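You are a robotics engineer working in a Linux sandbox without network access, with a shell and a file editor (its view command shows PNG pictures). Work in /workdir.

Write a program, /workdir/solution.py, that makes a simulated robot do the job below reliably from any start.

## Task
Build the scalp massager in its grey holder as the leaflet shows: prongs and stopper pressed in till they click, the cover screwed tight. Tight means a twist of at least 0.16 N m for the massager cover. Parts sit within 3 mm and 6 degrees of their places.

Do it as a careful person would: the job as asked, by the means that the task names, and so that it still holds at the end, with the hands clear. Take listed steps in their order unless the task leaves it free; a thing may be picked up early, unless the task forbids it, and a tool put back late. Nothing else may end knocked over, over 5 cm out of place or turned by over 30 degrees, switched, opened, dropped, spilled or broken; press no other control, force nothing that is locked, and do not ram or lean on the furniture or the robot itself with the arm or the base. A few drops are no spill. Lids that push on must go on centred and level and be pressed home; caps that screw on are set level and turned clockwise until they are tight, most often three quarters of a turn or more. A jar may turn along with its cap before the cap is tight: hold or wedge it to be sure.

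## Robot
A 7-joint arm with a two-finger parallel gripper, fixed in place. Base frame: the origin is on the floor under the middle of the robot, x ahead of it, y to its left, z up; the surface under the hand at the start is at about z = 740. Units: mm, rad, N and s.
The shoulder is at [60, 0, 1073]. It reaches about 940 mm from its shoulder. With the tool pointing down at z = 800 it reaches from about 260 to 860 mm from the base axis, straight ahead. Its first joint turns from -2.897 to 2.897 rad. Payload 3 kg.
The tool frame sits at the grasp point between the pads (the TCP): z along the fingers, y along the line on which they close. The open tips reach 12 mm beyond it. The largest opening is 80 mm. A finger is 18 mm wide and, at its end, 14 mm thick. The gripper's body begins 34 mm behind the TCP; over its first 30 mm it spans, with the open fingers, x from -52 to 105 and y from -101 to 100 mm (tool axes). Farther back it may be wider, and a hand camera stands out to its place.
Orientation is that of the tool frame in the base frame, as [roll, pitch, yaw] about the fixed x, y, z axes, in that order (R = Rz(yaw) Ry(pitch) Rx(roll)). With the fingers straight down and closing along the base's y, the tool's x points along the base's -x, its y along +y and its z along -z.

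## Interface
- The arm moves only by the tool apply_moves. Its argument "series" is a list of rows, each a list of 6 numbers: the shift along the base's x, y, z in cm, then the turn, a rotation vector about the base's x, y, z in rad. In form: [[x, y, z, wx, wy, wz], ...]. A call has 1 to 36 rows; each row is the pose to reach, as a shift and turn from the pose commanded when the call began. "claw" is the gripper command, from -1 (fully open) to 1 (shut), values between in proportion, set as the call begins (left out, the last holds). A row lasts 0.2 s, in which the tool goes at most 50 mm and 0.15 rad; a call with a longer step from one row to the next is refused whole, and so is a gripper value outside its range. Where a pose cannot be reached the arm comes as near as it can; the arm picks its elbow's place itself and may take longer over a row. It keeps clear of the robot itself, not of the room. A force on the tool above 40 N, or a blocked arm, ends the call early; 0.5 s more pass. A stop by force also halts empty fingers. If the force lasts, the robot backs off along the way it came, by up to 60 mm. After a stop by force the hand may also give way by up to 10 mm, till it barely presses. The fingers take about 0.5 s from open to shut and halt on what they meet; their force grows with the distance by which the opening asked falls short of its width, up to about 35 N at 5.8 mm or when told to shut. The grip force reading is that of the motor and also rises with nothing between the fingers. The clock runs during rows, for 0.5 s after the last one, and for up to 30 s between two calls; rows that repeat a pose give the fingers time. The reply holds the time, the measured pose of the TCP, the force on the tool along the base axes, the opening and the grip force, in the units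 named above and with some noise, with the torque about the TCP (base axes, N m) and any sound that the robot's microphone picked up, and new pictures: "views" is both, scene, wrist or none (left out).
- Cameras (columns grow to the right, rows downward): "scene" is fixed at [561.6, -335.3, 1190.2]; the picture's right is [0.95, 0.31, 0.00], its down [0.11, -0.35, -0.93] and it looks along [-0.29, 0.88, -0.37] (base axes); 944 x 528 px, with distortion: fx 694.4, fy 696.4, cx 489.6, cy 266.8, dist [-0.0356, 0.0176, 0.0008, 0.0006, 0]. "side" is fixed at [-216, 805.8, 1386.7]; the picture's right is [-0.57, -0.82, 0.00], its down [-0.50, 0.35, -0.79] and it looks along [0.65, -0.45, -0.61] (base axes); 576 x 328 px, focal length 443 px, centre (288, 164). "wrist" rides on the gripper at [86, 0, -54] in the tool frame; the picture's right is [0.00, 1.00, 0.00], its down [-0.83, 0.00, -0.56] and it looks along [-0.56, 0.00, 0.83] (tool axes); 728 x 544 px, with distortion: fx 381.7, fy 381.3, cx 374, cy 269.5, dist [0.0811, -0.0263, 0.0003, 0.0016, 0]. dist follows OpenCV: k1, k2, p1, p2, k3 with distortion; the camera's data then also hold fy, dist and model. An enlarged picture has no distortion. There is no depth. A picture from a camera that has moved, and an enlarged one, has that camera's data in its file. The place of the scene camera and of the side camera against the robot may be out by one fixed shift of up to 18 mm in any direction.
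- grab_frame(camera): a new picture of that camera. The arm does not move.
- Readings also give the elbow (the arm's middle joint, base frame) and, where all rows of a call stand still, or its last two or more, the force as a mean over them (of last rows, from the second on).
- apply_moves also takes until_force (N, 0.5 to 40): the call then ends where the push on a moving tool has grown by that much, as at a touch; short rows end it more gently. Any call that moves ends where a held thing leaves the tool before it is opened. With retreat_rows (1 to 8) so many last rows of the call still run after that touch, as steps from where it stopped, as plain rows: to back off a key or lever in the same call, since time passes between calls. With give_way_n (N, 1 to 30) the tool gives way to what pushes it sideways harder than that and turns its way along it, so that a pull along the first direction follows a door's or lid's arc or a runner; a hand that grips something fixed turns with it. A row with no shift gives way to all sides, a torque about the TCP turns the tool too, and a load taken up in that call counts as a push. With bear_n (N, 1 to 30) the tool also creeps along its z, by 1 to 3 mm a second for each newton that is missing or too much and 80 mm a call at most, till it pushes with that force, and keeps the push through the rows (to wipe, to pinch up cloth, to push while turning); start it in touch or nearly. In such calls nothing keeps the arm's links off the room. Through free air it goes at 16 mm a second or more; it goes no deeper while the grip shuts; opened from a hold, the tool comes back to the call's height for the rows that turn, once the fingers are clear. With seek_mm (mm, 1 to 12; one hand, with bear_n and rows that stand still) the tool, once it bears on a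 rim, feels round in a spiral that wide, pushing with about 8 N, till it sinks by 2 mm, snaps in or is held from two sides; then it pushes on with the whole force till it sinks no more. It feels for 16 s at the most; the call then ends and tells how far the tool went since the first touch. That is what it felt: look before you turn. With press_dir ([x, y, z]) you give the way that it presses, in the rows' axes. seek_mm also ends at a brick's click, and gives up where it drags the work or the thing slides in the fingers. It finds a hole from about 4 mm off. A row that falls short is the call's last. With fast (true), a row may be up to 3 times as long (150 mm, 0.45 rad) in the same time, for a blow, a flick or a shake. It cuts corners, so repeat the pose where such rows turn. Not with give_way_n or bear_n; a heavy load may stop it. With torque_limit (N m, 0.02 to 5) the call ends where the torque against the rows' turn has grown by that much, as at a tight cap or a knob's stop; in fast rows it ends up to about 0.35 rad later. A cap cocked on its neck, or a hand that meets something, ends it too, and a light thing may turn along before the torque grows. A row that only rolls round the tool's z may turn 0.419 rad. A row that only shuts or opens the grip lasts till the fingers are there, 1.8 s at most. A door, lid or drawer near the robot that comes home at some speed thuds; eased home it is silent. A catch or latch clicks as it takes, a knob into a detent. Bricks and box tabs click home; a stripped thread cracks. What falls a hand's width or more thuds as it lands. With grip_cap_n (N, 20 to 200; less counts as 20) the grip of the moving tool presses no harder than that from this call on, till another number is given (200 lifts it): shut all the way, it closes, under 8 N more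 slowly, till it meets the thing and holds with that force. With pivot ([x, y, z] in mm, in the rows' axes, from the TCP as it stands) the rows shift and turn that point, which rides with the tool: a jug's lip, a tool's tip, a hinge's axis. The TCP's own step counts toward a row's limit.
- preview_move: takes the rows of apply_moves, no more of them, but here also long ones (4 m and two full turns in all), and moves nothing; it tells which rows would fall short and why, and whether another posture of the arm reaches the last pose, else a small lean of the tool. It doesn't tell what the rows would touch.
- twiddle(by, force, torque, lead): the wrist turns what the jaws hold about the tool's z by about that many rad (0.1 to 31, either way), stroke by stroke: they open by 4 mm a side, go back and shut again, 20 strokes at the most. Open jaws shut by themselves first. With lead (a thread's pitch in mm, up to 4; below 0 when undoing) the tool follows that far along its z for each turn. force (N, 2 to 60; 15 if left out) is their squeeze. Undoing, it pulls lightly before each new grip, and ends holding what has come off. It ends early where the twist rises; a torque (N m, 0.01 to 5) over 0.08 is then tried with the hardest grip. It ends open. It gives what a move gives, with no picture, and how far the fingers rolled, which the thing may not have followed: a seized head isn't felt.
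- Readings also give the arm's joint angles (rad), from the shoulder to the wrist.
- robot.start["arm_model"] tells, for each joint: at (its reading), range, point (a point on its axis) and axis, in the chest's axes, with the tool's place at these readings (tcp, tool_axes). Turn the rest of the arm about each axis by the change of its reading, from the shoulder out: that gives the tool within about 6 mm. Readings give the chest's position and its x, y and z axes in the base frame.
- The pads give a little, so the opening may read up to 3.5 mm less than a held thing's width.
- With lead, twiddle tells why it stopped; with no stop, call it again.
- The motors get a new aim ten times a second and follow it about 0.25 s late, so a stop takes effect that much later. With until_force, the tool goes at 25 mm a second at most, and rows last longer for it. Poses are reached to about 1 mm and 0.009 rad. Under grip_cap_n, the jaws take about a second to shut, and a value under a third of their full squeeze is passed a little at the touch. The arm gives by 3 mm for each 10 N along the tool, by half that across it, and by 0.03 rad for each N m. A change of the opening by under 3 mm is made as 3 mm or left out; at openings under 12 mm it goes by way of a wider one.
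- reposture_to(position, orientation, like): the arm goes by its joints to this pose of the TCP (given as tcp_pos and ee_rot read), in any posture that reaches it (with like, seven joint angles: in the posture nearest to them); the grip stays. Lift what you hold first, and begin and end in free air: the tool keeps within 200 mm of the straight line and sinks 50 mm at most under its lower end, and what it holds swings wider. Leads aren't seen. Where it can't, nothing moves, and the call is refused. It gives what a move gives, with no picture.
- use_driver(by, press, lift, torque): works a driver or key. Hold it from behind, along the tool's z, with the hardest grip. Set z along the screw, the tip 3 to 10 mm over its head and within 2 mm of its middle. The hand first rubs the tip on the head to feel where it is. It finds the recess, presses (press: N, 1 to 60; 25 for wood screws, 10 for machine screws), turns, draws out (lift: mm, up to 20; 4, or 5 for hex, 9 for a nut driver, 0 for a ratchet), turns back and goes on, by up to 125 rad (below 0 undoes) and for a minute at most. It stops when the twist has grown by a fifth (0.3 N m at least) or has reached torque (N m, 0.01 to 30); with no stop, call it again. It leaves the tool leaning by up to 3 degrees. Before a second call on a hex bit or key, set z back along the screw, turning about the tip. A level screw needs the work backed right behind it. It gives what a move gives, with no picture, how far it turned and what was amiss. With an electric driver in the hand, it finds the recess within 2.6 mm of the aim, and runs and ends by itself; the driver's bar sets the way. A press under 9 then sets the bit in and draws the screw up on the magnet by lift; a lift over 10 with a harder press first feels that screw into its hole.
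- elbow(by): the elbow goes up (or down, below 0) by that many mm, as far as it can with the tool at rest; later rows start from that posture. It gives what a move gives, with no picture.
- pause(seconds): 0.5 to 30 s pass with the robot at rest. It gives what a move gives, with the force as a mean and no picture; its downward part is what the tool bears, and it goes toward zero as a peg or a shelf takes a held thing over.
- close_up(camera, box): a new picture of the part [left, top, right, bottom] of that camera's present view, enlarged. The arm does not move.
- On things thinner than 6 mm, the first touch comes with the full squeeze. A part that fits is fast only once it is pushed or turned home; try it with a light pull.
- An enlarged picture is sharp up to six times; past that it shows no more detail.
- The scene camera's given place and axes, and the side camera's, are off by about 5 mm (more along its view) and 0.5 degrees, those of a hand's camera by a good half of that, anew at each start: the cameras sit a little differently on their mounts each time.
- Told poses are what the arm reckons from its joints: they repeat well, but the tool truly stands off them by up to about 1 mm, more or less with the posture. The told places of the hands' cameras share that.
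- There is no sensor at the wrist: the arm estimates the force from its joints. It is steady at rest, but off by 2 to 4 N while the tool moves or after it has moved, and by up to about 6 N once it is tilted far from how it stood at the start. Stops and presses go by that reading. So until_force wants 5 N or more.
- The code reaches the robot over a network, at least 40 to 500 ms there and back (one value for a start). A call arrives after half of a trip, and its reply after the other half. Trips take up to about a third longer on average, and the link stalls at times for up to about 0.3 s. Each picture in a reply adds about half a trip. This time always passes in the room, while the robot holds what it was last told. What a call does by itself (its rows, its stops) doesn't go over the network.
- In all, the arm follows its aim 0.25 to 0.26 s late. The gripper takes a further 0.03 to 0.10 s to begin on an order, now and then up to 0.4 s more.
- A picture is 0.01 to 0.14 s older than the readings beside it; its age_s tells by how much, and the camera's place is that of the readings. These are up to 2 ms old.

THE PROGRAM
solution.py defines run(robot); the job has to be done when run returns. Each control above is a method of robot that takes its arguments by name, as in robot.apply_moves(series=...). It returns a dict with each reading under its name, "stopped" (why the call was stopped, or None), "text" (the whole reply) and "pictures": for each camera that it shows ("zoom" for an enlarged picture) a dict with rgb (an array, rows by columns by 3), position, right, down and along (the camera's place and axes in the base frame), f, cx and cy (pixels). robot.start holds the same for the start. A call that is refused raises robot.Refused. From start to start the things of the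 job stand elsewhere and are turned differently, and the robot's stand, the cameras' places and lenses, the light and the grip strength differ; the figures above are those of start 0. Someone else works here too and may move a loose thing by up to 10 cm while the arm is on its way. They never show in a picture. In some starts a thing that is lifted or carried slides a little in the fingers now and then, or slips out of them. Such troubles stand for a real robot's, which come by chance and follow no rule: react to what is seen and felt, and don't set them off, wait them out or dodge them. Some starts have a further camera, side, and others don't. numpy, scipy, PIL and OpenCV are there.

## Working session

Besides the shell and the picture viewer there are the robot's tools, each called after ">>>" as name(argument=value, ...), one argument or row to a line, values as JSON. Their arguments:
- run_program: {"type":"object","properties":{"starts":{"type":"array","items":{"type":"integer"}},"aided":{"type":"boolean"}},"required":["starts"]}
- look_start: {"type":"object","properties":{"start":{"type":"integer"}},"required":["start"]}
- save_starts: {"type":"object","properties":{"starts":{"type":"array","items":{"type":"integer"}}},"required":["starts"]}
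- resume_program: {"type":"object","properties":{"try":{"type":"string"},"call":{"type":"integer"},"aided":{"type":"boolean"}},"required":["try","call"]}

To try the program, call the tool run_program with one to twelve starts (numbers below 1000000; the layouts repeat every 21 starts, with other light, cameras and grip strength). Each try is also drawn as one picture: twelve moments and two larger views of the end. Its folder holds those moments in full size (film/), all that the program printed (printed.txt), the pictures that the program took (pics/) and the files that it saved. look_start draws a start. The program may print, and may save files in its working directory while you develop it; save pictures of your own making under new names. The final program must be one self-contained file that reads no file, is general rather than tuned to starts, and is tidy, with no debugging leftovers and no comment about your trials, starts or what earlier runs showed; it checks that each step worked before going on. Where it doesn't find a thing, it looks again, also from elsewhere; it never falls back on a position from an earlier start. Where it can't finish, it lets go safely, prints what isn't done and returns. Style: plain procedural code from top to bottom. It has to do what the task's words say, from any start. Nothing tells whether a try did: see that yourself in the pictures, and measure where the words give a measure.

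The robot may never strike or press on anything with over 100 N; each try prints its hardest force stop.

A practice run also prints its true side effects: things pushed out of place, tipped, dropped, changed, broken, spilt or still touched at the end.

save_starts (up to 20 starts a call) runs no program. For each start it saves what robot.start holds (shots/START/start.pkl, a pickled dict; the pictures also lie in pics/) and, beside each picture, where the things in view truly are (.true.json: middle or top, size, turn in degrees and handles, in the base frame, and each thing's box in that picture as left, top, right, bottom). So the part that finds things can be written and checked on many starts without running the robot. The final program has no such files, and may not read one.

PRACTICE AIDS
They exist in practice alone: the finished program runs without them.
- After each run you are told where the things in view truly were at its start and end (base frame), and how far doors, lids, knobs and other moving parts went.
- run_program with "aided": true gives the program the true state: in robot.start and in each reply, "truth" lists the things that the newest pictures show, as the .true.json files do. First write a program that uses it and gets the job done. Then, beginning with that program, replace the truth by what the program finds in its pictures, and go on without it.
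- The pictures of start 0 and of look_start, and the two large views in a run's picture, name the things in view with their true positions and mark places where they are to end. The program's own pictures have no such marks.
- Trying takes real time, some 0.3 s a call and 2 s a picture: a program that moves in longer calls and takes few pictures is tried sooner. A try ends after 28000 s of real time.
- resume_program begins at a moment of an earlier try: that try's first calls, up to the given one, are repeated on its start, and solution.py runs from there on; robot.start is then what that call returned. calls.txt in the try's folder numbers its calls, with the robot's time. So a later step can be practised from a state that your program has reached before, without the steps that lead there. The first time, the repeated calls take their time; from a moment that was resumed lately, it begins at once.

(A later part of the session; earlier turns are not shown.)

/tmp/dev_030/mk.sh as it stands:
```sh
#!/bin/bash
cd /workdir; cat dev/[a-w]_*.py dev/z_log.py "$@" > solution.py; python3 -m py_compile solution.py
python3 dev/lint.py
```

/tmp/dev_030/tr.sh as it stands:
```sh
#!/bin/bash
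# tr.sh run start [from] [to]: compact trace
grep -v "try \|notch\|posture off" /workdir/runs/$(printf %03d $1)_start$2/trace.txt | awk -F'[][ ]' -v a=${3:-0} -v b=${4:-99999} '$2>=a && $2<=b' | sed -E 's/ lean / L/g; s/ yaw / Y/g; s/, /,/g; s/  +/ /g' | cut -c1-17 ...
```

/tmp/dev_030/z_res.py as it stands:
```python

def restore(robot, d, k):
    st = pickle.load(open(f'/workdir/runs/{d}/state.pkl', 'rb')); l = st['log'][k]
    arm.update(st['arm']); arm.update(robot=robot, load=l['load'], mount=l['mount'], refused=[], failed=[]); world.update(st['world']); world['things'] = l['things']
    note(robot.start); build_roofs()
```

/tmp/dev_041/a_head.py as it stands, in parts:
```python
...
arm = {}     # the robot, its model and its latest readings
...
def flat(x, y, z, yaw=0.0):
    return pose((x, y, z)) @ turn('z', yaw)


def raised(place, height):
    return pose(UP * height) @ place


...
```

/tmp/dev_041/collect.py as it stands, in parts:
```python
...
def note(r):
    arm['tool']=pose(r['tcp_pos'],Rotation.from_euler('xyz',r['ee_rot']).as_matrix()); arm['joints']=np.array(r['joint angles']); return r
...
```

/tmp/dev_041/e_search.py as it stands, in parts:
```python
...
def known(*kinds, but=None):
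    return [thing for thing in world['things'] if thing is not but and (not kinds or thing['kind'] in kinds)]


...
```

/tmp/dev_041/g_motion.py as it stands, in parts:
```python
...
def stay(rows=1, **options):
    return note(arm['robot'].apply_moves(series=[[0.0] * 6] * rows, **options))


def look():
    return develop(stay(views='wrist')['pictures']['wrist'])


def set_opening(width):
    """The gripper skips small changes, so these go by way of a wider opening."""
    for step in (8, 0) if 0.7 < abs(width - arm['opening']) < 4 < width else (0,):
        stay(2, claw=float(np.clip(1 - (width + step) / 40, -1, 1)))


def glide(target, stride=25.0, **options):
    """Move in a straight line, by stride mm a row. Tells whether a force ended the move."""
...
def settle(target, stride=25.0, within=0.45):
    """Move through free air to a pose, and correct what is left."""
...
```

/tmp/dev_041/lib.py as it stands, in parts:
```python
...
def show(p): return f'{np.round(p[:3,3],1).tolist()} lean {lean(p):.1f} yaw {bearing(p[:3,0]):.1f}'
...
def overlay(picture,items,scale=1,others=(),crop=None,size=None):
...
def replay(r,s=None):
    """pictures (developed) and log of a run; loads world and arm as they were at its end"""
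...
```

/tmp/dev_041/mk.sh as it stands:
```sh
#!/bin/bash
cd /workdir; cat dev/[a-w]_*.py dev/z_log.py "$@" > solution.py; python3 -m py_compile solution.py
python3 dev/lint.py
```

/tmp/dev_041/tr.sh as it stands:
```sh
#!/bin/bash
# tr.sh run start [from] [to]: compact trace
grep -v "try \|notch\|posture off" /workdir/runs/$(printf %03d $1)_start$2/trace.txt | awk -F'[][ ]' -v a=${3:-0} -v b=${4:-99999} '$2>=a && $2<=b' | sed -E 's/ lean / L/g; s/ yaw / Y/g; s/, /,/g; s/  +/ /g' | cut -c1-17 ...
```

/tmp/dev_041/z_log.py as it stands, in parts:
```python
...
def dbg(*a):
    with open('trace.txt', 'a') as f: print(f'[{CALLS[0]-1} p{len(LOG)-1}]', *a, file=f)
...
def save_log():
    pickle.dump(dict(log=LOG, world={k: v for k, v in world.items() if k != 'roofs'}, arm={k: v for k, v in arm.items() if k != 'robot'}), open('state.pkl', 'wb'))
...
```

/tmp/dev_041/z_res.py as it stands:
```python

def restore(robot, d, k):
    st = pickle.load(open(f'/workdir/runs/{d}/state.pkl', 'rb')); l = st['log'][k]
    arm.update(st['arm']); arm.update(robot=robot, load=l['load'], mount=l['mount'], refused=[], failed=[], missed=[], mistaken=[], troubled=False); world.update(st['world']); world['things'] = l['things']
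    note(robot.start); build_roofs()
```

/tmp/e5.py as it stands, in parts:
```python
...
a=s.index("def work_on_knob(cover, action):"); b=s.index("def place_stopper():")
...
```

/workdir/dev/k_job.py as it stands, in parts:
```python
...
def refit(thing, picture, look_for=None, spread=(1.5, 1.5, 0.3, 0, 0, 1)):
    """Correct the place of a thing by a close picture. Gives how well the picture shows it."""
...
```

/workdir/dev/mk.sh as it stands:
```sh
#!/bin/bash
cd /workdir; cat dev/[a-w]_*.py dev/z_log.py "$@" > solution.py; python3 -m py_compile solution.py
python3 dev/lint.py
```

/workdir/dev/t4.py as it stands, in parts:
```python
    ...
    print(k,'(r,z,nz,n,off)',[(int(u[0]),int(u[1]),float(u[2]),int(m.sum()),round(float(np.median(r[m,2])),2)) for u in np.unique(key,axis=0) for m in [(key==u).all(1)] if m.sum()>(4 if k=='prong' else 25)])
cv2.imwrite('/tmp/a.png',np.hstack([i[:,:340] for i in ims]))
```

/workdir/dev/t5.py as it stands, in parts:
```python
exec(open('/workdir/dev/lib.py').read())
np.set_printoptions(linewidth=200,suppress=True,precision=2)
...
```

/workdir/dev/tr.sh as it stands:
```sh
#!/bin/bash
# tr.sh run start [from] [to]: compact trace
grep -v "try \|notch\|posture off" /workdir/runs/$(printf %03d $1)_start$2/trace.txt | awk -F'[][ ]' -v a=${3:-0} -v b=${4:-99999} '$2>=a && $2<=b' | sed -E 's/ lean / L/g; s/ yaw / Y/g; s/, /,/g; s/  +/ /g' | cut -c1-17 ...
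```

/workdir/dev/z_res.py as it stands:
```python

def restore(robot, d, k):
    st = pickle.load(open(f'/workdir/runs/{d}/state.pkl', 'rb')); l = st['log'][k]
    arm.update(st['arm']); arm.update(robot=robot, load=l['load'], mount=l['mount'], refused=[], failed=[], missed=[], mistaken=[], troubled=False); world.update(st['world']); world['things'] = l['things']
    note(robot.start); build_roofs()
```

>>> run_program(
  starts=[4,15,16,18,19,21],
)

```text
start 4: the program ran to its end; ended at 871 s after 458 calls; force stops 0; side effects: none; picture: runs/042_start4/film.png
truly, at the start (base frame, mm): prong plate middle [302.0, 546.0, 747.0], turned -156.0 degrees; oil tank middle [144.0, 701.0, 776.0], turned -91.0 degrees; roller prong middle [445.0, 451.0, 746.0], turned -74.0 degrees; roller prong middle [538.0, 535.0, 746.0], turned 133.0 degrees; roller prong middle [297.0, 670.0, 746.0], turned 138.0 degrees; roller prong middle [219.0, 652.0, 746.0], turned -47.0 degrees; roller prong middle [337.0, 735.0, 746.0], turned -115.0 degrees; massager cover middle [562.0, 708.0, 774.0], turned 92.0 degrees; filler stopper middle [591.0, 478.0, 783.0], turned 173.0 degrees; prong block middle [506.0, 488.0, 760.0], turned -7.0 degrees
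truly, at the end (base frame, mm): prong plate middle [431.0, 661.0, 791.0], turned 179.0 degrees; oil tank middle [431.0, 661.0, 825.0], turned -87.0 degrees; roller prong middle [447.0, 644.0, 781.0], turned -167.0 degrees; roller prong middle [431.0, 661.0, 781.0], turned -61.0 degrees; roller prong middle [414.0, 645.0, 781.0], turned -81.0 degrees; roller prong middle [447.0, 677.0, 781.0], turned -163.0 degrees; massager cover middle [431.0, 661.0, 823.0], turned 18.0 degrees; filler stopper middle [431.0, 661.0, 864.0], turned -173.0 degrees; prong block middle [506.0, 488.0, 760.0], turned -7.0 degrees; massager leaflet middle [353.0, 915.0, 873.0], turned 9.0 degrees; address label middle [25.0, 613.0, 815.0], turned 0.0 degrees
truly, parts that move: pink mailer right inner wall turns from 90 (shut) to 0 (open) degrees: 0 at the start, 0 to 0 on the way, 0 at the end; pink mailer right wall top turns from 90 (shut) to 0 (open) degrees: 0 at the start, 0 to 0 on the way, 0 at the end; pink mailer right back ear turns from 90 (shut) to 0 (open) degrees: 0 at the start, 0 to 0 on the way, 0 at the end; pink mailer right outer wall turns from 90 (shut) to 0 (open) degrees: -0 at the start, -0 to -0 on the way, -0 at the end
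place prong: the arm does not take the posture that is needed
The massager is built.
cpu 70 74 pics 459 calls 6 clicks

start 15: the program ran to its end; ended at 1145 s after 526 calls; force stops 1, the hardest at 40 N; side effects: none; picture: runs/042_start15/film.png
truly, at the start (base frame, mm): prong plate middle [694.0, 476.0, 747.0], turned -32.0 degrees; oil tank middle [866.0, 398.0, 776.0], turned 139.0 degrees; roller prong middle [681.0, 180.0, 746.0], turned 134.0 degrees; roller prong middle [725.0, 196.0, 746.0], turned -8.0 degrees; roller prong middle [593.0, 328.0, 746.0], turned 88.0 degrees; roller prong middle [448.0, 191.0, 746.0], turned -77.0 degrees; roller prong middle [383.0, 307.0, 746.0], turned -123.0 degrees; massager cover middle [546.0, 221.0, 774.0], turned -120.0 degrees; filler stopper middle [455.0, 313.0, 783.0], turned 45.0 degrees; prong block middle [515.0, 373.0, 760.0], turned -135.0 degrees
truly, at the end (base frame, mm): prong plate middle [657.0, 290.0, 791.0], turned 43.0 degrees; oil tank middle [657.0, 290.0, 825.0], turned -119.0 degrees; roller prong middle [658.0, 313.0, 781.0], turned 11.0 degrees; roller prong middle [634.0, 290.0, 781.0], turned -28.0 degrees; roller prong middle [656.0, 267.0, 781.0], turned 103.0 degrees; roller prong middle [680.0, 289.0, 781.0], turned 66.0 degrees; roller prong middle [657.0, 290.0, 781.0], turned 72.0 degrees; massager cover middle [657.0, 290.0, 823.0], turned 117.0 degrees; filler stopper middle [657.0, 290.0, 864.0], turned 29.0 degrees; prong block middle [514.0, 372.0, 760.0], turned -135.0 degrees; massager leaflet middle [888.0, 136.0, 873.0], turned -127.0 degrees; address label middle [911.0, 610.0, 815.0], turned -135.0 degrees
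truly, parts that move: pink mailer right inner wall turns from 90 (shut) to 0 (open) degrees: 0 at the start, 0 to 0 on the way, 0 at the end; pink mailer right wall top turns from 90 (shut) to 0 (open) degrees: 0 at the start, 0 to 0 on the way, 0 at the end
screw cover: the cover is not screwed home
screw cover: the cover is not screwed home
The massager is built.
cpu 80 73 pics 526 calls 6 clicks

start 16: the program ran to its end; ended at 1253 s after 552 calls; force stops 0; side effects: none; picture: runs/042_start16/film.png
truly, at the start (base frame, mm): prong plate middle [79.0, 505.0, 747.0], turned 159.0 degrees; oil tank middle [193.0, 618.0, 776.0], turned 180.0 degrees; roller prong middle [488.0, 333.0, 745.0], turned -53.0 degrees; roller prong middle [519.0, 491.0, 746.0], turned 49.0 degrees; roller prong middle [407.0, 360.0, 746.0], turned -172.0 degrees; roller prong middle [191.0, 402.0, 746.0], turned -3.0 degrees; roller prong middle [246.0, 688.0, 746.0], turned -27.0 degrees; massager cover middle [534.0, 594.0, 774.0], turned -53.0 degrees; filler stopper middle [475.0, 415.0, 783.0], turned 180.0 degrees; address label middle [-75.0, 513.0, 815.0], turned 0.0 degrees; balm tin middle [-95.0, 405.0, 750.0], turned 0.0 degrees; label feeder middle [-75.0, 556.0, 777.0], turned 0.0 degrees; prong block middle [390.0, 415.0, 760.0], turned 0.0 degrees
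truly, at the end (base frame, mm): prong plate middle [330.0, 560.0, 791.0], turned 178.0 degrees; oil tank middle [331.0, 561.0, 825.0], turned 160.0 degrees; roller prong middle [314.0, 577.0, 781.0], turned 59.0 degrees; roller prong middle [347.0, 576.0, 781.0], turned -152.0 degrees; roller prong middle [313.0, 544.0, 781.0], turned 55.0 degrees; roller prong middle [330.0, 560.0, 781.0], turned -46.0 degrees; roller prong middle [346.0, 543.0, 781.0], turned -33.0 degrees; massager cover middle [330.0, 560.0, 823.0], turned -73.0 degrees; filler stopper middle [331.0, 561.0, 864.0], turned -170.0 degrees; prong block middle [390.0, 414.0, 760.0], turned 0.0 degrees; massager leaflet middle [308.0, 851.0, 873.0], turned 6.0 degrees; address label middle [-75.0, 513.0, 815.0], turned 0.0 degrees
truly, parts that move: pink mailer right inner wall turns from 90 (shut) to 0 (open) degrees: 0 at the start, 0 to 0 on the way, 0 at the end; pink mailer right outer wall turns from 90 (shut) to 0 (open) degrees: -0 at the start, -0 to -0 on the way, -0 at the end; pink mailer right front ear turns from 90 (shut) to 0 (open) degrees: -0 at the start, -0 to -0 on the way, -0 at the end; pink mailer right back ear turns from 90 (shut) to 0 (open) degrees: 0 at the start, 0 to 0 on the way, 0 at the end
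place prong: the arm was stopped on its way: the held thing left the tool
place prong: the prong is no longer where it was
place prong: the prong is no longer where it was
place prong: the prong is no longer where it was
place prong: the prong is no longer where it was
place prong: the way to the prong is not as planned
place prong: the prong is no longer where it was
place prong: the way to the prong is not as planned
place prong: the arm does not take the posture that is needed
place cover: the cover has slipped out of the fingers
The massager is built.
cpu 192 104 pics 553 calls 6 clicks

start 18: the program ran to its end; ended at 794 s after 397 calls; force stops 0; side effects: none; picture: runs/042_start18/film.png
truly, at the start (base frame, mm): prong plate middle [130.0, 516.0, 747.0], turned 30.0 degrees; oil tank middle [339.0, 713.0, 776.0], turned -103.0 degrees; roller prong middle [243.0, 682.0, 746.0], turned -20.0 degrees; roller prong middle [252.0, 479.0, 746.0], turned -106.0 degrees; roller prong middle [319.0, 477.0, 746.0], turned -28.0 degrees; roller prong middle [468.0, 712.0, 746.0], turned 94.0 degrees; roller prong middle [336.0, 412.0, 746.0], turned -141.0 degrees; massager cover middle [479.0, 629.0, 774.0], turned -154.0 degrees; filler stopper middle [530.0, 474.0, 783.0], turned 172.0 degrees; address label middle [-25.0, 563.0, 815.0], turned 0.0 degrees; balm tin middle [-45.0, 455.0, 750.0], turned 0.0 degrees; label feeder middle [-25.0, 606.0, 777.0], turned 0.0 degrees; pink mailer right inner wall middle [-137.0, 539.0, 741.0], turned to 0.0 degrees (shut 90.0, open 0.0); pink mailer right front ear middle [-209.0, 451.0, 741.0], turned to -0.0 degrees (shut 90.0, open 0.0); pink mailer right wall top middle [-169.0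, 539.0, 741.0], turned to 0.0 degrees (shut 90.0, open 0.0); pink mailer right outer wall middle [-202.0, 539.0, 741.0], turned to -0.0 degrees (shut 90.0, open 0.0)
truly, at the end (base frame, mm): prong plate middle [381.0, 610.0, 791.0], turned 179.0 degrees; oil tank middle [382.0, 611.0, 825.0], turned 165.0 degrees; roller prong middle [398.0, 626.0, 781.0], turned -142.0 degrees; roller prong middle [381.0, 610.0, 781.0], turned -44.0 degrees; roller prong middle [364.0, 594.0, 781.0], turned -143.0 degrees; roller prong middle [365.0, 627.0, 781.0], turned -44.0 degrees; roller prong middle [397.0, 594.0, 781.0], turned -25.0 degrees; massager cover middle [381.0, 610.0, 823.0], turned -67.0 degrees; filler stopper middle [382.0, 611.0, 864.0], turned -173.0 degrees; prong block middle [446.0, 485.0, 760.0], turned -8.0 degrees; massager leaflet middle [369.0, 905.0, 873.0], turned -10.0 degrees; address label middle [-25.0, 563.0, 815.0], turned 0.0 degrees
truly, parts that move: pink mailer right inner wall turns from 90 (shut) to 0 (open) degrees: 0 at the start, 0 to 0 on the way, 0 at the end; pink mailer right front ear turns from 90 (shut) to 0 (open) degrees: -0 at the start, -0 to -0 on the way, -0 at the end; pink mailer right wall top turns from 90 (shut) to 0 (open) degrees: 0 at the start, 0 to 0 on the way, 0 at the end; pink mailer right outer wall turns from 90 (shut) to 0 (open) degrees: -0 at the start, -0 to -0 on the way, -0 at the end; pink mailer right back ear turns from 90 (shut) to 0 (open) degrees: 0 at the start, 0 to 0 on the way, 0 at the end; pink mailer right lid wing turns from 90 (shut) to 0 (open) degrees: 0 at the start, 0 to 0 on the way, 0 at the end
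The massager is built.
cpu 78 65 pics 398 calls 6 clicks

start 19: the program ran to its end; ended at 973 s after 472 calls; force stops 0; side effects: none; picture: runs/042_start19/film.png
truly, at the start (base frame, mm): prong plate middle [190.0, 713.0, 747.0], turned -55.0 degrees; oil tank middle [407.0, 749.0, 776.0], turned -121.0 degrees; roller prong middle [715.0, 564.0, 745.0], turned -101.0 degrees; roller prong middle [455.0, 365.0, 746.0], turned -88.0 degrees; roller prong middle [357.0, 658.0, 746.0], turned -60.0 degrees; roller prong middle [497.0, 494.0, 746.0], turned -60.0 degrees; roller prong middle [383.0, 579.0, 747.0], turned -52.0 degrees; massager cover middle [578.0, 574.0, 774.0], turned 69.0 degrees; filler stopper middle [405.0, 425.0, 783.0], turned 135.0 degrees; prong block middle [344.0, 485.0, 760.0], turned -45.0 degrees
truly, at the end (base frame, mm): prong plate middle [452.0, 623.0, 791.0], turned 133.0 degrees; oil tank middle [452.0, 623.0, 825.0], turned 163.0 degrees; roller prong middle [452.0, 600.0, 781.0], turned -83.0 degrees; roller prong middle [452.0, 623.0, 781.0], turned -70.0 degrees; roller prong middle [429.0, 623.0, 781.0], turned 178.0 degrees; roller prong middle [453.0, 646.0, 781.0], turned -69.0 degrees; roller prong middle [475.0, 622.0, 781.0], turned 130.0 degrees; massager cover middle [452.0, 623.0, 823.0], turned 52.0 degrees; filler stopper middle [452.0, 623.0, 864.0], turned 128.0 degrees; prong block middle [344.0, 485.0, 760.0], turned -45.0 degrees; massager leaflet middle [653.0, 829.0, 873.0], turned -44.0 degrees; address label middle [133.0, 875.0, 815.0], turned -45.0 degrees
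truly, parts that move: pink mailer right inner wall turns from 90 (shut) to 0 (open) degrees: 0 at the start, 0 to 0 on the way, 0 at the end; pink mailer right wall top turns from 90 (shut) to 0 (open) degrees: 0 at the start, 0 to 0 on the way, 0 at the end; pink mailer right outer wall turns from 90 (shut) to 0 (open) degrees: -0 at the start, -0 to -0 on the way, -0 at the end; pink mailer right front ear turns from 90 (shut) to 0 (open) degrees: -0 at the start, -0 to -0 on the way, -0 at the end
place plate: the plate is no longer where it was
place plate: the plate has slid in the fingers
The massager is built.
cpu 86 79 pics 473 calls 6 clicks

start 21: the program ran to its end; ended at 790 s after 496 calls; force stops 0; side effects: none; picture: runs/042_start21/film.png
truly, at the start (base frame, mm): prong plate middle [197.0, 477.0, 747.0], turned -25.0 degrees; oil tank middle [415.0, 595.0, 776.0], turned -129.0 degrees; roller prong middle [481.0, 244.0, 746.0], turned -164.0 degrees; roller prong middle [245.0, 628.0, 746.0], turned -127.0 degrees; roller prong middle [302.0, 525.0, 746.0], turned 178.0 degrees; roller prong middle [434.0, 380.0, 750.0], turned -23.0 degrees; roller prong middle [511.0, 472.0, 746.0], turned -23.0 degrees; massager cover middle [566.0, 388.0, 774.0], turned 173.0 degrees; filler stopper middle [412.0, 258.0, 783.0], turned 132.0 degrees; prong block middle [355.0, 321.0, 760.0], turned -48.0 degrees
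truly, at the end (base frame, mm): prong plate middle [417.0, 447.0, 791.0], turned -46.0 degrees; oil tank middle [417.0, 447.0, 825.0], turned 169.0 degrees; roller prong middle [417.0, 447.0, 781.0], turned -36.0 degrees; roller prong middle [417.0, 424.0, 781.0], turned -43.0 degrees; roller prong middle [394.0, 447.0, 781.0], turned 177.0 degrees; roller prong middle [418.0, 470.0, 781.0], turned -91.0 degrees; massager cover middle [417.0, 447.0, 823.0], turned -174.0 degrees; filler stopper middle [417.0, 447.0, 864.0], turned 152.0 degrees; prong block middle [355.0, 321.0, 760.0], turned -48.0 degrees; massager leaflet middle [561.0, 702.0, 873.0], turned -53.0 degrees; address label middle [98.0, 699.0, 815.0], turned -45.0 degrees
truly, parts that move: pink mailer right inner wall turns from 90 (shut) to 0 (open) degrees: 0 at the start, 0 to 0 on the way, 0 at the end; pink mailer right wall top turns from 90 (shut) to 0 (open) degrees: 0 at the start, 0 to 0 on the way, 0 at the end; pink mailer right outer wall turns from 90 (shut) to 0 (open) degrees: -0 at the start, -0 to -0 on the way, -0 at the end
place stopper: the stopper does not go into its place
The massager is built.
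cpu 68 69 pics 497 calls 6 clicks
```

```bash
cd /workdir; dev/tr.sh 42 15 385 480 | grep -v "turned 0.55  \[" | head -50; echo; dev/tr.sh 42 21 395 497 | tail -32 | cut -c1-140
```

```text
[385 p62] in hand [611.5,318.3,866.2] L0.1 Y-30.8 -> [611.3,317.9,866.4] L0.4 Y-30.8 0.86
[385 p62] refit tank [659.3,290.6,788.7] L0.0 Y-60.6 -> [659.1,290.7,788.6] L0.0 Y-60.6 0.93
[389 p62] lowered cover [0. 0. 0.] left 0.3
[394 p63] refit cover [658.5,290.2,795.2] L0.0 Y-30.4 -> [657.9,290.4,794.9] L0.0 Y-30.5 0.91
[400 p63] STOP the force on the tool passed its limit at 40 N (the readings are from [-1. 1. 4.] op 42.9 [659. 290. 863.]
[400 p63] twiddled [659.1 290.2 862.8] -1.248
[401 p63] turned 0.55 [659.6 290.2 861.4] -0.752
[402 p63] turned 0.55 [659.3 290.2 860.9] -0.246
[403 p63] turned 0.55 [658.7 290.4 860.2] 0.26
[404 p63] turned 0.55 [658.8 290.5 859.7] 0.754
[405 p63] turned 0.55 [660.1 291.9 860.8] 1.26
[410 p63] turned 0.55 [658.1 290.7 859.6] -0.26
[411 p63] turned 0.55 [658.5 290.9 859.2] 0.253
[412 p63] turned 0.55 [659.1 291.8 860.2] 0.754
[413 p63] turned 0.55 [659.9 292.1 860.7] 1.248
[418 p63] turned 0.55 [659.4 291.1 859.7] -0.276
[419 p63] turned 0.55 [659.7 290.7 859.4] 0.211
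[420 p63] turned 0.55 [659.6 291.4 859.5] 0.696
[421 p63] turned 0.55 [660. 291.6 860.9] 1.183
[422 p63] turned 0.55 [660.3 291.3 861.4] 1.669
[427 p63] turned 0.55 [660.3 290.4 861.5] 0.143
[428 p63] turned 0.55 [659.5 289.9 861.1] 0.658
[431 p64] cover [('[656.5,291.1,797.8] L0.0 Y44.4',np.float64(0.85)),('[656.4,291.1,797.9] L0.0 Y44.4',np.float64(0.84))]
[431 p64] TROUBLE screw_cover the cover is not screwed home
[440 p64] twiddled [658.7 288.6 870.2] -0.768
[443 p64] turned 0.55 stopped in row 19: the torque grew by th [659.8 288.9 869.9] -0.524
[444 p64] turned 0.55 stopped in row 4: the torque grew by the [659.7 289.4 869.7] -0.503
[447 p65] cover [('[661.6,289.6,791.5] L0.0 Y44.4',np.float64(0.78)),('[661.5,289.5,792.1] L0.0 Y44.4',np.float64(0.77))]
[450 p66] refit cover [661.6,289.6,791.5] L0.0 Y44.4 -> [661.4,289.6,791.6] L0.0 Y44.4 0.75
[457 p66] turned -2 [661. 290.1 856.7] -2.292
[462 p66] turned -2 [660.8 290. 856.9] -2.049
[467 p66] turned -2 [660.7 289.8 857.4] -1.813
[472 p66] turned -2 [659.1 291.7 857.6] -1.567
[475 p67] cover [('[657.0,289.7,793.6] L0.0 Y44.4',np.float64(0.71)),('[657.1,289.6,793.8] L0.0 Y44.4',np.float64(0.72))]
[475 p67] TROUBLE screw_cover the cover is not screwed home

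[399 p64] lowered stopper [0.6 1. 0. ] left 4.2
[405 p64] lowered stopper [-0.6 1. 0. ] left 4.1
[411 p64] lowered stopper [-1.2 0. 0. ] left 4.3
[417 p64] lowered stopper [-0.6 -1. 0. ] left 4.4
[423 p64] lowered stopper [ 0.6 -1. 0. ] left 4.2
[429 p64] lowered stopper [2.4 0. 0. ] left 10.9
[435 p64] lowered stopper [1.2 2.1 0. ] left 10.9
[439 p64] lowered stopper [-1.2 2.1 0. ] left 10.3
[445 p64] lowered stopper [-2.4 0. 0. ] left 9.6
[451 p64] lowered stopper [-1.2 -2.1 0. ] left 4.2
[455 p64] lowered stopper [ 1.2 -2.1 0. ] left 10.7
[456 p64] TROUBLE place_stopper the stopper does not go into its place
[461 p64] parked [510.0,351.1,748.0] L0.0 Y180.0 left 3.4
[465 p65] fetch stopper [510.3,351.4,748.0] L0.0 Y180.0 0 5 43
[468 p66] hover stopper [510.3,351.4,748.0] L0.0 Y180.0 -> [510.5,351.4,747.3] L0.0 Y-178.3 0.75
[474 p66] reached,left -0.1 off [-0.2 0.1 0.1]
[475 p66] grip 19.5
[479 p67] refit tank mouth [417.3,445.9,788.8] L0.0 Y-74.9 -> [416.7,445.3,788.2] L0.0 Y-74.9 1.0
[485 p67] lowered stopper [0. 0. 0.] left 0.3
[490 p68] refit stopper [416.9,446.0,861.6] L0.0 Y-179.8 -> [416.7,446.1,862.0] L0.0 Y-179.7 1.0
[494 p68] SOUND ['heard: snap']
[494 p68] pressed 22 left -1.0
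```

```bash
cd /workdir; dev/tr.sh 42 16 | grep -v "refit\|SOUND \['heard: snap\|pressed\|lowered\|grip\|reached\|held \[" | sed -n 3,75p | cut -c1-150
```

```text
[29 p12] fetch plate [78.8,504.2,740.1] L0.0 Y158.5 (0,0) 4 28
[33 p13] hover plate [78.8,504.2,740.1] L0.0 Y158.5 -> [79.0,504.2,739.9] L0.0 Y158.6 0.93
[46 p15] in hand [385.4,559.5,830.0] L0.1 Y-179.9 -> [385.1,559.3,830.1] L0.2 Y-179.6 0.78
[57 p17] fetch prong [187.7,394.3,747.0] L83.1 Y-118.3 (1,38) 5 25
[62 p18] hover prong [187.7,394.3,747.0] L83.1 Y-118.3 -> [187.4,394.7,747.0] L83.1 Y-118.5 0.94
[75 p20] in hand [355.9,545.4,869.4] L0.1 Y150.0 -> [355.8,545.3,869.7] L0.3 Y150.0 0.82
[91 p22] fetch prong [410.8,352.9,747.0] L83.1 Y-56.6 (1,38) 3 25
[95 p23] hover prong [410.8,352.9,747.0] L83.1 Y-56.6 -> [410.6,353.4,747.0] L83.1 Y-56.5 0.93
[110 p25] in hand [333.9,563.8,870.1] L0.2 Y-136.1 -> [334.5,563.2,869.7] L0.2 Y-136.1 0.88
[127 p27] move aside prong [246.5,695.1,747.0] L83.1 Y88.4 (1,0) 4 25 2.0
[131 p28] hover prong [246.5,695.1,747.0] L83.1 Y88.4 -> [246.4,695.7,747.0] L83.1 Y88.3 0.92
[146 p29] parked [129.4,520.0,746.9] L83.0 Y-90.0 left 0.3
[150 p30] fetch prong [129.9,519.7,746.9] L83.0 Y-90.0 (1,38) 5 25
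[154 p31] hover prong [129.9,519.7,746.9] L83.0 Y-90.0 -> [130.3,518.7,747.0] L83.1 Y-89.5 0.96
[169 p33] in hand [365.8,522.4,869.4] L0.1 Y134.2 -> [365.4,522.0,868.8] L0.6 Y134.2 0.88
[190 p35] move aside prong [522.4,482.5,747.0] L83.1 Y-66.7 (-1,0) 3 25 3.0
[194 p36] hover prong [522.4,482.5,747.0] L83.1 Y-66.7 -> [522.4,483.2,747.0] L83.1 Y-66.7 1.0
[209 p37] parked [204.4,456.0,746.9] L83.0 Y-150.0 left -0.3
[215 p38] fetch prong [204.6,456.5,746.9] L83.0 Y-150.0 (1,38) 5 25
[219 p39] hover prong [204.6,456.5,746.9] L83.0 Y-150.0 -> [205.5,456.4,747.0] L83.1 Y-150.0 0.94
[233 p41] in hand [324.3,555.4,869.6] L0.1 Y44.9 -> [325.0,554.7,869.9] L0.2 Y44.9 0.9
[249 p43] move aside prong [493.2,337.7,747.0] L83.1 Y46.1 (1,0) 3 25 3.0
[253 p44] hover prong [493.2,337.7,747.0] L83.1 Y46.1 -> [493.3,338.3,747.0] L83.1 Y46.6 0.92
[264 p45] STOP the held thing left the tool; the commanded pose is now the measured o [-0. 0. -0.] op 0.0 [252. 454. 799.]
[264 p45] TROUBLE place_prong the arm was stopped on its way: the held thing left the tool
[271 p47] fetch prong [290.3,471.2,747.0] L83.1 Y-90.1 (-1,24) 1 25
[275 p48] hover prong [290.3,471.2,747.0] L83.1 Y-90.1 -> [290.9,473.4,747.1] L89.4 Y-89.6 0.16
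[275 p48] TROUBLE place_prong the prong is no longer where it was
[282 p50] fetch prong [290.4,471.5,747.0] L83.1 Y-89.4 (-1,24) 2 25
[286 p51] hover prong [290.4,471.5,747.0] L83.1 Y-89.4 -> [289.8,473.0,747.1] L89.4 Y-91.5 0.19
[286 p51] TROUBLE place_prong the prong is no longer where it was
[294 p53] fetch prong [290.5,471.1,747.0] L83.1 Y-89.7 (-1,24) 1 25
[298 p54] hover prong [290.5,471.1,747.0] L83.1 Y-89.7 -> [290.4,477.3,747.0] L83.1 Y89.5 0.08
[298 p54] TROUBLE place_prong the prong is no longer where it was
[306 p56] fetch prong [290.5,471.3,747.0] L83.1 Y-89.3 (-1,24) 1 25
[310 p57] hover prong [290.5,471.3,747.0] L83.1 Y-89.3 -> [290.8,473.5,747.1] L89.4 Y-89.5 0.16
[310 p57] TROUBLE place_prong the prong is no longer where it was
[329 p64] move aside prong [290.3,481.7,747.2] L92.3 Y92.9 (-1,0) 3 23 4.0
[333 p65] hover prong [290.3,481.7,747.2] L92.3 Y92.9 -> [290.4,471.6,747.0] L83.1 Y-90.3 0.94
[333 p65] TROUBLE place_prong the way to the prong is not as planned
[340 p67] fetch prong [290.4,471.6,747.0] L83.1 Y-90.3 (-1,24) 1 25
[344 p68] hover prong [290.4,471.6,747.0] L83.1 Y-90.3 -> [288.8,473.7,747.1] L89.4 Y-93.7 0.23
[344 p68] TROUBLE place_prong the prong is no longer where it was
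[364 p76] move aside prong [290.5,479.0,747.3] L92.3 Y90.0 (-1,0) 3 23 4.0
[368 p77] hover prong [290.5,479.0,747.3] L92.3 Y90.0 -> [290.5,471.3,747.0] L83.1 Y-90.6 0.92
[368 p77] TROUBLE place_prong the way to the prong is not as planned
[375 p79] move aside prong [290.5,471.3,747.0] L83.1 Y-90.6 (-1,0) 3 25 3.0
[378 p80] hover prong [290.5,471.3,747.0] L83.1 Y-90.6 -> [290.3,471.7,747.0] L83.1 Y-90.6 0.92
[390 p81] parked [204.4,456.0,746.9] L83.0 Y-150.0 left -0.1
[396 p81] TROUBLE place_prong the arm does not take the posture that is needed
[402 p83] fetch prong [204.1,455.9,746.9] L83.0 Y-150.0 (1,38) 5 25
[405 p84] hover prong [204.1,455.9,746.9] L83.0 Y-150.0 -> [200.1,452.3,747.0] L83.1 Y-148.7 0.94
[417 p86] in hand [334.6,554.3,870.3] L0.1 Y135.5 -> [334.6,554.3,869.8] L0.3 Y135.5 0.9
[434 p88] fetch tank [192.9,616.7,739.8] L0.0 Y-0.0 0 5 43
[437 p89] hover tank [192.9,616.7,739.8] L0.0 Y-0.0 -> [192.5,616.7,739.9] L0.0 Y3.2 0.96
[448 p90] in hand [276.0,574.0,830.4] L0.1 Y-14.3 -> [276.1,573.4,830.4] L0.3 Y-14.3 0.83
[465 p93] fetch cover [534.2,593.1,739.6] L0.0 Y-1.0 0 5 65
[469 p94] hover cover [534.2,593.1,739.6] L0.0 Y-1.0 -> [533.5,593.4,739.9] L0.0 Y-1.3 0.84
[477 p94] STOP stopped in row 5: the held thing left the tool; the commanded pose is [ 0. -0. -0.] op 0.0 [534. 593. 836.]
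[477 p94] TROUBLE place_cover the cover has slipped out of the fingers
[481 p95] fetch cover [537.3,598.9,739.6] L0.0 Y0.9 0 5 65
[484 p96] hover cover [537.3,598.9,739.6] L0.0 Y0.9 -> [536.7,599.8,739.9] L0.0 Y0.3 0.85
[495 p97] in hand [282.0,587.3,867.2] L0.2 Y-30.7 -> [282.3,587.3,867.2] L0.2 Y-30.7 0.78
[512 p98] twiddled [329.6 559.7 854. ] 0.358
[515 p98] turned 0.55 stopped in row 16: the torque grew by th [329.7 559.9 853.9] 0.538
[516 p98] turned 0.55 stopped in row 3: the torque grew by the [329.6 559.9 853.9] 0.541
[519 p99] cover [('[330.1,559.3,788.5] L0.0 Y179.3',np.float64(0.86)),('[330.1,559.2,788.6] L0.0 Y179.3',np.float64(0.85))]
[521 p100] fetch stopper [474.8,413.8,779.2] L0.0 Y0.4 0 2 43
[524 p101] hover stopper [474.8,413.8,779.2] L0.0 Y0.4 -> [474.6,414.5,780.1] L0.0 Y4.0 0.82
```

```bash
cd /workdir; cat > /tmp/v1.py <<'EOF'
exec(open('/workdir/dev/lib.py').read())
P=replay(42,15)
ims=[]
for k in (63,64,65,67,68):
    p=P[k]
    ims.append(cv2.resize(np.clip(p['rgb'][...,::-1],0,255).astype(np.uint8)[20:370,200:550],(380,380)))
cv2.imwrite('/tmp/a.png',np.hstack(ims))
EOF
python3 /tmp/v1.py; sed -n '398,402p;438,441p' runs/042_start15/calls.txt | tr '\n' ';'; dev/tr.sh 42 15 476 500; grep "lowered tank\|refit tank\|pressed 10" runs/042_start15/trace.txt
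```

```text
398 662.6 s apply_moves;399 664.5 s apply_moves;400 670.2 s twiddle;401 678.0 s apply_moves;402 685.8 s apply_moves;438 837.6 s apply_moves;439 898.4 s twiddle;440 937.1 s twiddle;441 938.8 s apply_moves;[483 p67] twiddled [656. 289.6 858.7] -0.52
[486 p67] turned 0.55 stopped in row 26: the torque grew by th [657.2 289.4 858.8] -0.204
[487 p67] turned 0.55 stopped in row 3: the torque grew by the [657.2 289.3 858.7] -0.202
[490 p68] cover [('[658.1,289.1,788.4] L0.0 Y44.4',np.float64(0.96)),('[658.1,289.1,788.5] L0.0 Y44.4',np.float64(0.96))]
[492 p69] fetch stopper [454.6,312.3,779.5] L0.0 Y-0.7 0 3 43
[496 p70] hover stopper [454.6,312.3,779.5] L0.0 Y-0.7 -> [455.4,312.6,779.3] L0.0 Y1.4 1.0
[356 p57]   lowered tank [0. 0. 0.] left 0.1
[365 p58]   pressed 10 left 0.8
[367 p59]   refit tank [659.9, 289.8, 788.4] lean 0.0 yaw -60.6 -> [659.3, 290.6, 788.7] lean 0.0 yaw -60.6 0.75
[385 p62]   refit tank [659.3, 290.6, 788.7] lean 0.0 yaw -60.6 -> [659.1, 290.7, 788.6] lean 0.0 yaw -60.6 0.93
[508 p71]   refit tank mouth [659.1, 290.7, 788.6] lean 0.0 yaw -60.6 -> [656.5, 289.6, 788.6] lean 0.0 yaw -60.6 0.95
```

View /tmp/a.png

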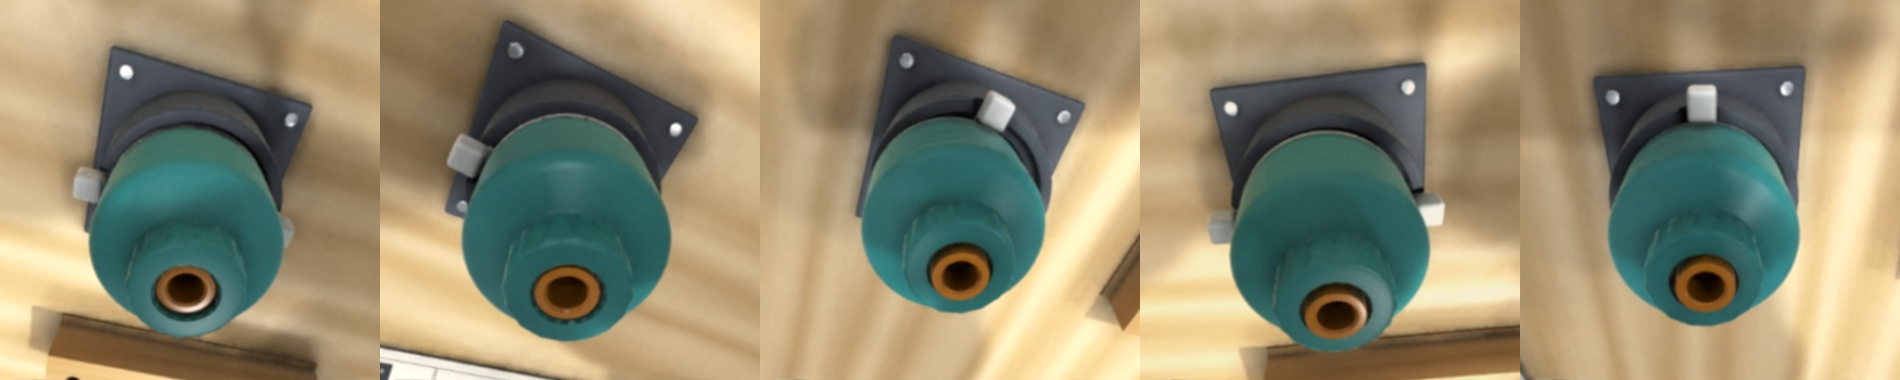

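```bash
cd /workdir; cat > dev/z_x1.py <<'EOF'

def run(robot):
  try:
    restore(robot, '042_start15', 63)
    def rep(tag, r): dbg(tag, (r['stopped'] or '')[:30], np.round(r['tcp_pos'], 1), 'j7', r['joint angles'][6], 'F', r['ft_force'], 'T', r['ft_torque'], r['opening'], r['time_s'])
    def turn_by(step, n, **o): return note(robot.apply_moves(series=[[0, 0, 0, 0, 0, -step * i] for i in range(1, n + 1)], **o))
    rep('start', stay(2)); home = arm['tool']
    set_opening(49); rep('49', stay(2))
    glide(raised(home, -10), 1, until_force=6); rep('touch', stay(2))
    settle(home); set_opening(0); rep('shut', stay(2))
    for k in range(4): rep('turn', turn_by(0.06, 8))
    set_opening(58); settle(raised(home, 62))
    cover = known('cover')[0]; cover['place'] = flat(657.9, 290.4, 794.9)
    refit(cover, look(), spread=(1.5, 1.5, 3, 0, 0, 0))
  except Exception: dbg(traceback.format_exc())
  save_log()
EOF
dev/mk.sh dev/z_res.py dev/z_x1.py
```

```text
(no output)
```

>>> resume_program(
  try="042_start15",
  call=399,
)

```text
start 15: the program ran to its end; ended at 688 s after 19 calls; force stops 0; side effects: none; picture: runs/043_start15/film.png
truly, at the start (base frame, mm): prong plate middle [694.0, 476.0, 747.0], turned -32.0 degrees; oil tank middle [866.0, 398.0, 776.0], turned 139.0 degrees; roller prong middle [681.0, 180.0, 746.0], turned 134.0 degrees; roller prong middle [725.0, 196.0, 746.0], turned -8.0 degrees; roller prong middle [593.0, 328.0, 746.0], turned 88.0 degrees; roller prong middle [448.0, 191.0, 746.0], turned -77.0 degrees; roller prong middle [383.0, 307.0, 746.0], turned -123.0 degrees; massager cover middle [546.0, 221.0, 774.0], turned -120.0 degrees; filler stopper middle [455.0, 313.0, 783.0], turned 45.0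 degrees; prong block middle [515.0, 373.0, 760.0], turned -135.0 degrees
truly, at the end (base frame, mm): prong plate middle [658.0, 290.0, 791.0], turned -137.0 degrees; oil tank middle [657.0, 290.0, 825.0], turned 62.0 degrees; roller prong middle [657.0, 267.0, 781.0], turned -169.0 degrees; roller prong middle [681.0, 290.0, 781.0], turned 165.0 degrees; roller prong middle [659.0, 313.0, 781.0], turned -77.0 degrees; roller prong middle [635.0, 291.0, 781.0], turned -114.0 degrees; roller prong middle [658.0, 290.0, 781.0], turned -107.0 degrees; massager cover middle [658.0, 290.0, 828.0], turned -171.0 degrees; filler stopper middle [455.0, 313.0, 783.0], turned 45.0 degrees; prong block middle [515.0, 373.0, 760.0], turned -135.0 degrees; massager leaflet middle [888.0, 136.0, 873.0], turned -127.0 degrees; address label middle [911.0, 610.0, 815.0], turned -135.0 degrees; label feeder middle [941.0, 579.0, 777.0], turned -135.0 degrees
truly, parts that move: pink mailer right inner wall turns from 90 (shut) to 0 (open) degrees: 0 at the start, 0 to 0 on the way, 0 at the end; pink mailer right wall top turns from 90 (shut) to 0 (open) degrees: 0 at the start, 0 to 0 on the way, 0 at the end
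```

```bash
cd /workdir; cat runs/043_start15/trace.txt | cut -c1-170
```

```text
[1 p-1] start  [657.9 290.3 859.9] j7 -2.159 F [0.4, -0.1, -0.3] T [0.01, 0.07, 0.01] 58.2 661.9
[3 p-1] 49  [657.9 290.3 859.9] j7 -2.159 F [0.5, 0.1, -0.3] T [-0.02, 0.08, 0.01] 49.4 664.0
[5 p-1] touch  [658.  290.6 856.2] j7 -2.157 F [-0.8, 0.9, 1.1] T [-0.07, -0.06, -0.04] 49.4 667.2
[10 p-1] shut  [657.8 289.5 859.3] j7 -2.157 F [0.0, 0.3, 0.2] T [-0.14, 0.03, -0.13] 43.4 671.8
[11 p-1] turn  [657.7 289.3 859.1] j7 -1.716 F [-0.7, -0.4, 0.4] T [-0.09, -0.05, -0.01] 43.4 674.0
[12 p-1] turn  [658.  289.3 859.1] j7 -1.279 F [-0.5, 1.2, -0.8] T [-0.15, 0.2, 0.0] 43.4 676.2
[13 p-1] turn  [657.9 289.7 859.6] j7 -0.852 F [-0.1, 1.4, 0.1] T [-0.1, 0.05, -0.02] 43.4 678.4
[14 p-1] turn  [657.7 289.6 859.2] j7 -0.412 F [-0.2, 0.9, -0.1] T [-0.18, -0.01, -0.03] 43.4 680.6
[19 p0]   refit cover [657.9, 290.4, 794.9] lean 0.0 yaw 0.0 -> [657.8, 289.9, 793.9] lean 0.0 yaw -0.0 0.92
```

```bash
cd /workdir; cat > /tmp/v1.py <<'EOF'
exec(open('/workdir/dev/lib.py').read())
ims=[]
for r,s,k in ((42,16,48),(41,8,42),(41,14,43),(41,14,46)):
    P=replay(r,s); p=P[k]; arm['mount']=p['log']['mount']; th=p['log']['things']
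    print(show(p['tool']), p['opening'])
    ims.append(overlay(p,[(t['kind'],t['place']) for t in th if t['kind'] in ('tank','prong') and not t['set']],0.72,th))
cv2.imwrite('/tmp/a.png',np.vstack([np.hstack(ims[:2]),np.hstack(ims[2:])]))
EOF
python3 /tmp/v1.py; dev/tr.sh 41 8 248 256; dev/tr.sh 41 14 226 246;  dev/tr.sh 42 19 28 110 | grep -B3 TROUBLE; dev/tr.sh 41 5 55 72
```

```text
[290.5, 468.3, 801.7] lean 155.8 yaw -89.9 24.8
[296.9, 602.7, 857.5] lean 179.8 yaw -15.3 0.0
[536.5, 605.0, 862.4] lean 165.0 yaw -4.2 0.0
[487.6, 672.3, 850.9] lean 150.1 yaw 14.9 43.4
[250 p41] shove [355.1,583.9,791.7] L61.3 Y-31.1 True 4 6.8 [ 36. -10. 0.] => [375.6,569.4,788.2] L66.4 Y-64.3
[254 p42] hover prong [355.1,583.9,791.7] L61.3 Y-31.1 -> [356.9,590.9,747.0] L83.1 Y146.2 0.44
[254 p42] TROUBLE place_prong the prong is no longer where it was
[226 p41] SOUND ['heard: snap']
[226 p41] pressed 22 left -0.3
[229 p42] shove [608.7,603.3,792.7] L86.7 Y14.8 False 5 7.4 [-41. 3. 0.] => [581.6,601.1,785.3] L101.5 Y-135.0
[232 p43] hover prong [608.7,603.3,792.7] L86.7 Y14.8 -> [609.6,608.4,747.0] L83.1 Y-167.6 0.58
[232 p43] TROUBLE place_prong the prong is no longer where it was
[237 p44] refit plate [524.6,552.1,784.2] L0.0 Y134.7 -> [524.2,551.7,784.1] L0.0 Y134.8 0.93
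[237 p44] refit head [547.3,551.6,788.7] L0.0 Y134.8 -> [547.3,551.6,788.7] L0.0 Y134.8 0.0
[237 p44] refit head [524.3,574.7,788.7] L0.0 Y134.8 -> [524.3,574.7,788.7] L0.0 Y134.8 0.0
[239 p45] move aside tank [549.9,689.2,739.9] L0.0 Y0.1 30 5 43 4.7
[242 p46] hover tank [549.9,689.2,739.9] L0.0 Y0.1 -> [549.9,689.2,739.9] L0.0 Y0.1 0.0
[242 p46] TROUBLE place_prong the tank is no longer where it was
[246 p47] move aside prong [621.2,612.5,747.0] L83.1 Y18.3 (-1,-28) 2 23 6.8
[32 p12] fetch plate [189.6,712.5,739.7] L0.0 Y125.2 (0,0) 5 28
[36 p13] hover plate [189.6,712.5,739.7] L0.0 Y125.2 -> [189.6,712.5,739.7] L0.0 Y125.2 0.0
[36 p13] TROUBLE place_plate the plate is no longer where it was
--
[52 p17] grip 11.6
[53 p18] held [231.8,792.7,740.0] L0.0 Y130.8 -> [231.6,792.4,739.9] L0.0 Y129.1 0.3
[57 p19] in hand [410.8,661.2,829.7] L0.1 Y135.3 -> [411.8,660.8,829.9] L0.7 Y135.6 0.31
[57 p19] TROUBLE place_plate the plate has slid in the fingers
[58 p17] hover plate [529.2,601.2,740.0] L0.0 Y108.9 -> [530.9,601.4,740.0] L0.0 Y109.0 0.72
[64 p17] reached,left -0.7 off [ 0.5 -0.1 0.7]
[65 p17] grip 11.6
[66 p18] held [530.9,601.4,740.0] L0.0 Y109.0 -> [531.4,600.7,740.0] L0.0 Y108.8 0.19
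[70 p19] in hand [483.7,398.4,830.2] L0.1 Y45.4 -> [484.4,398.6,829.7] L0.6 Y45.2 0.33
[70 p19] TROUBLE place_plate the plate has slid in the fingers
```

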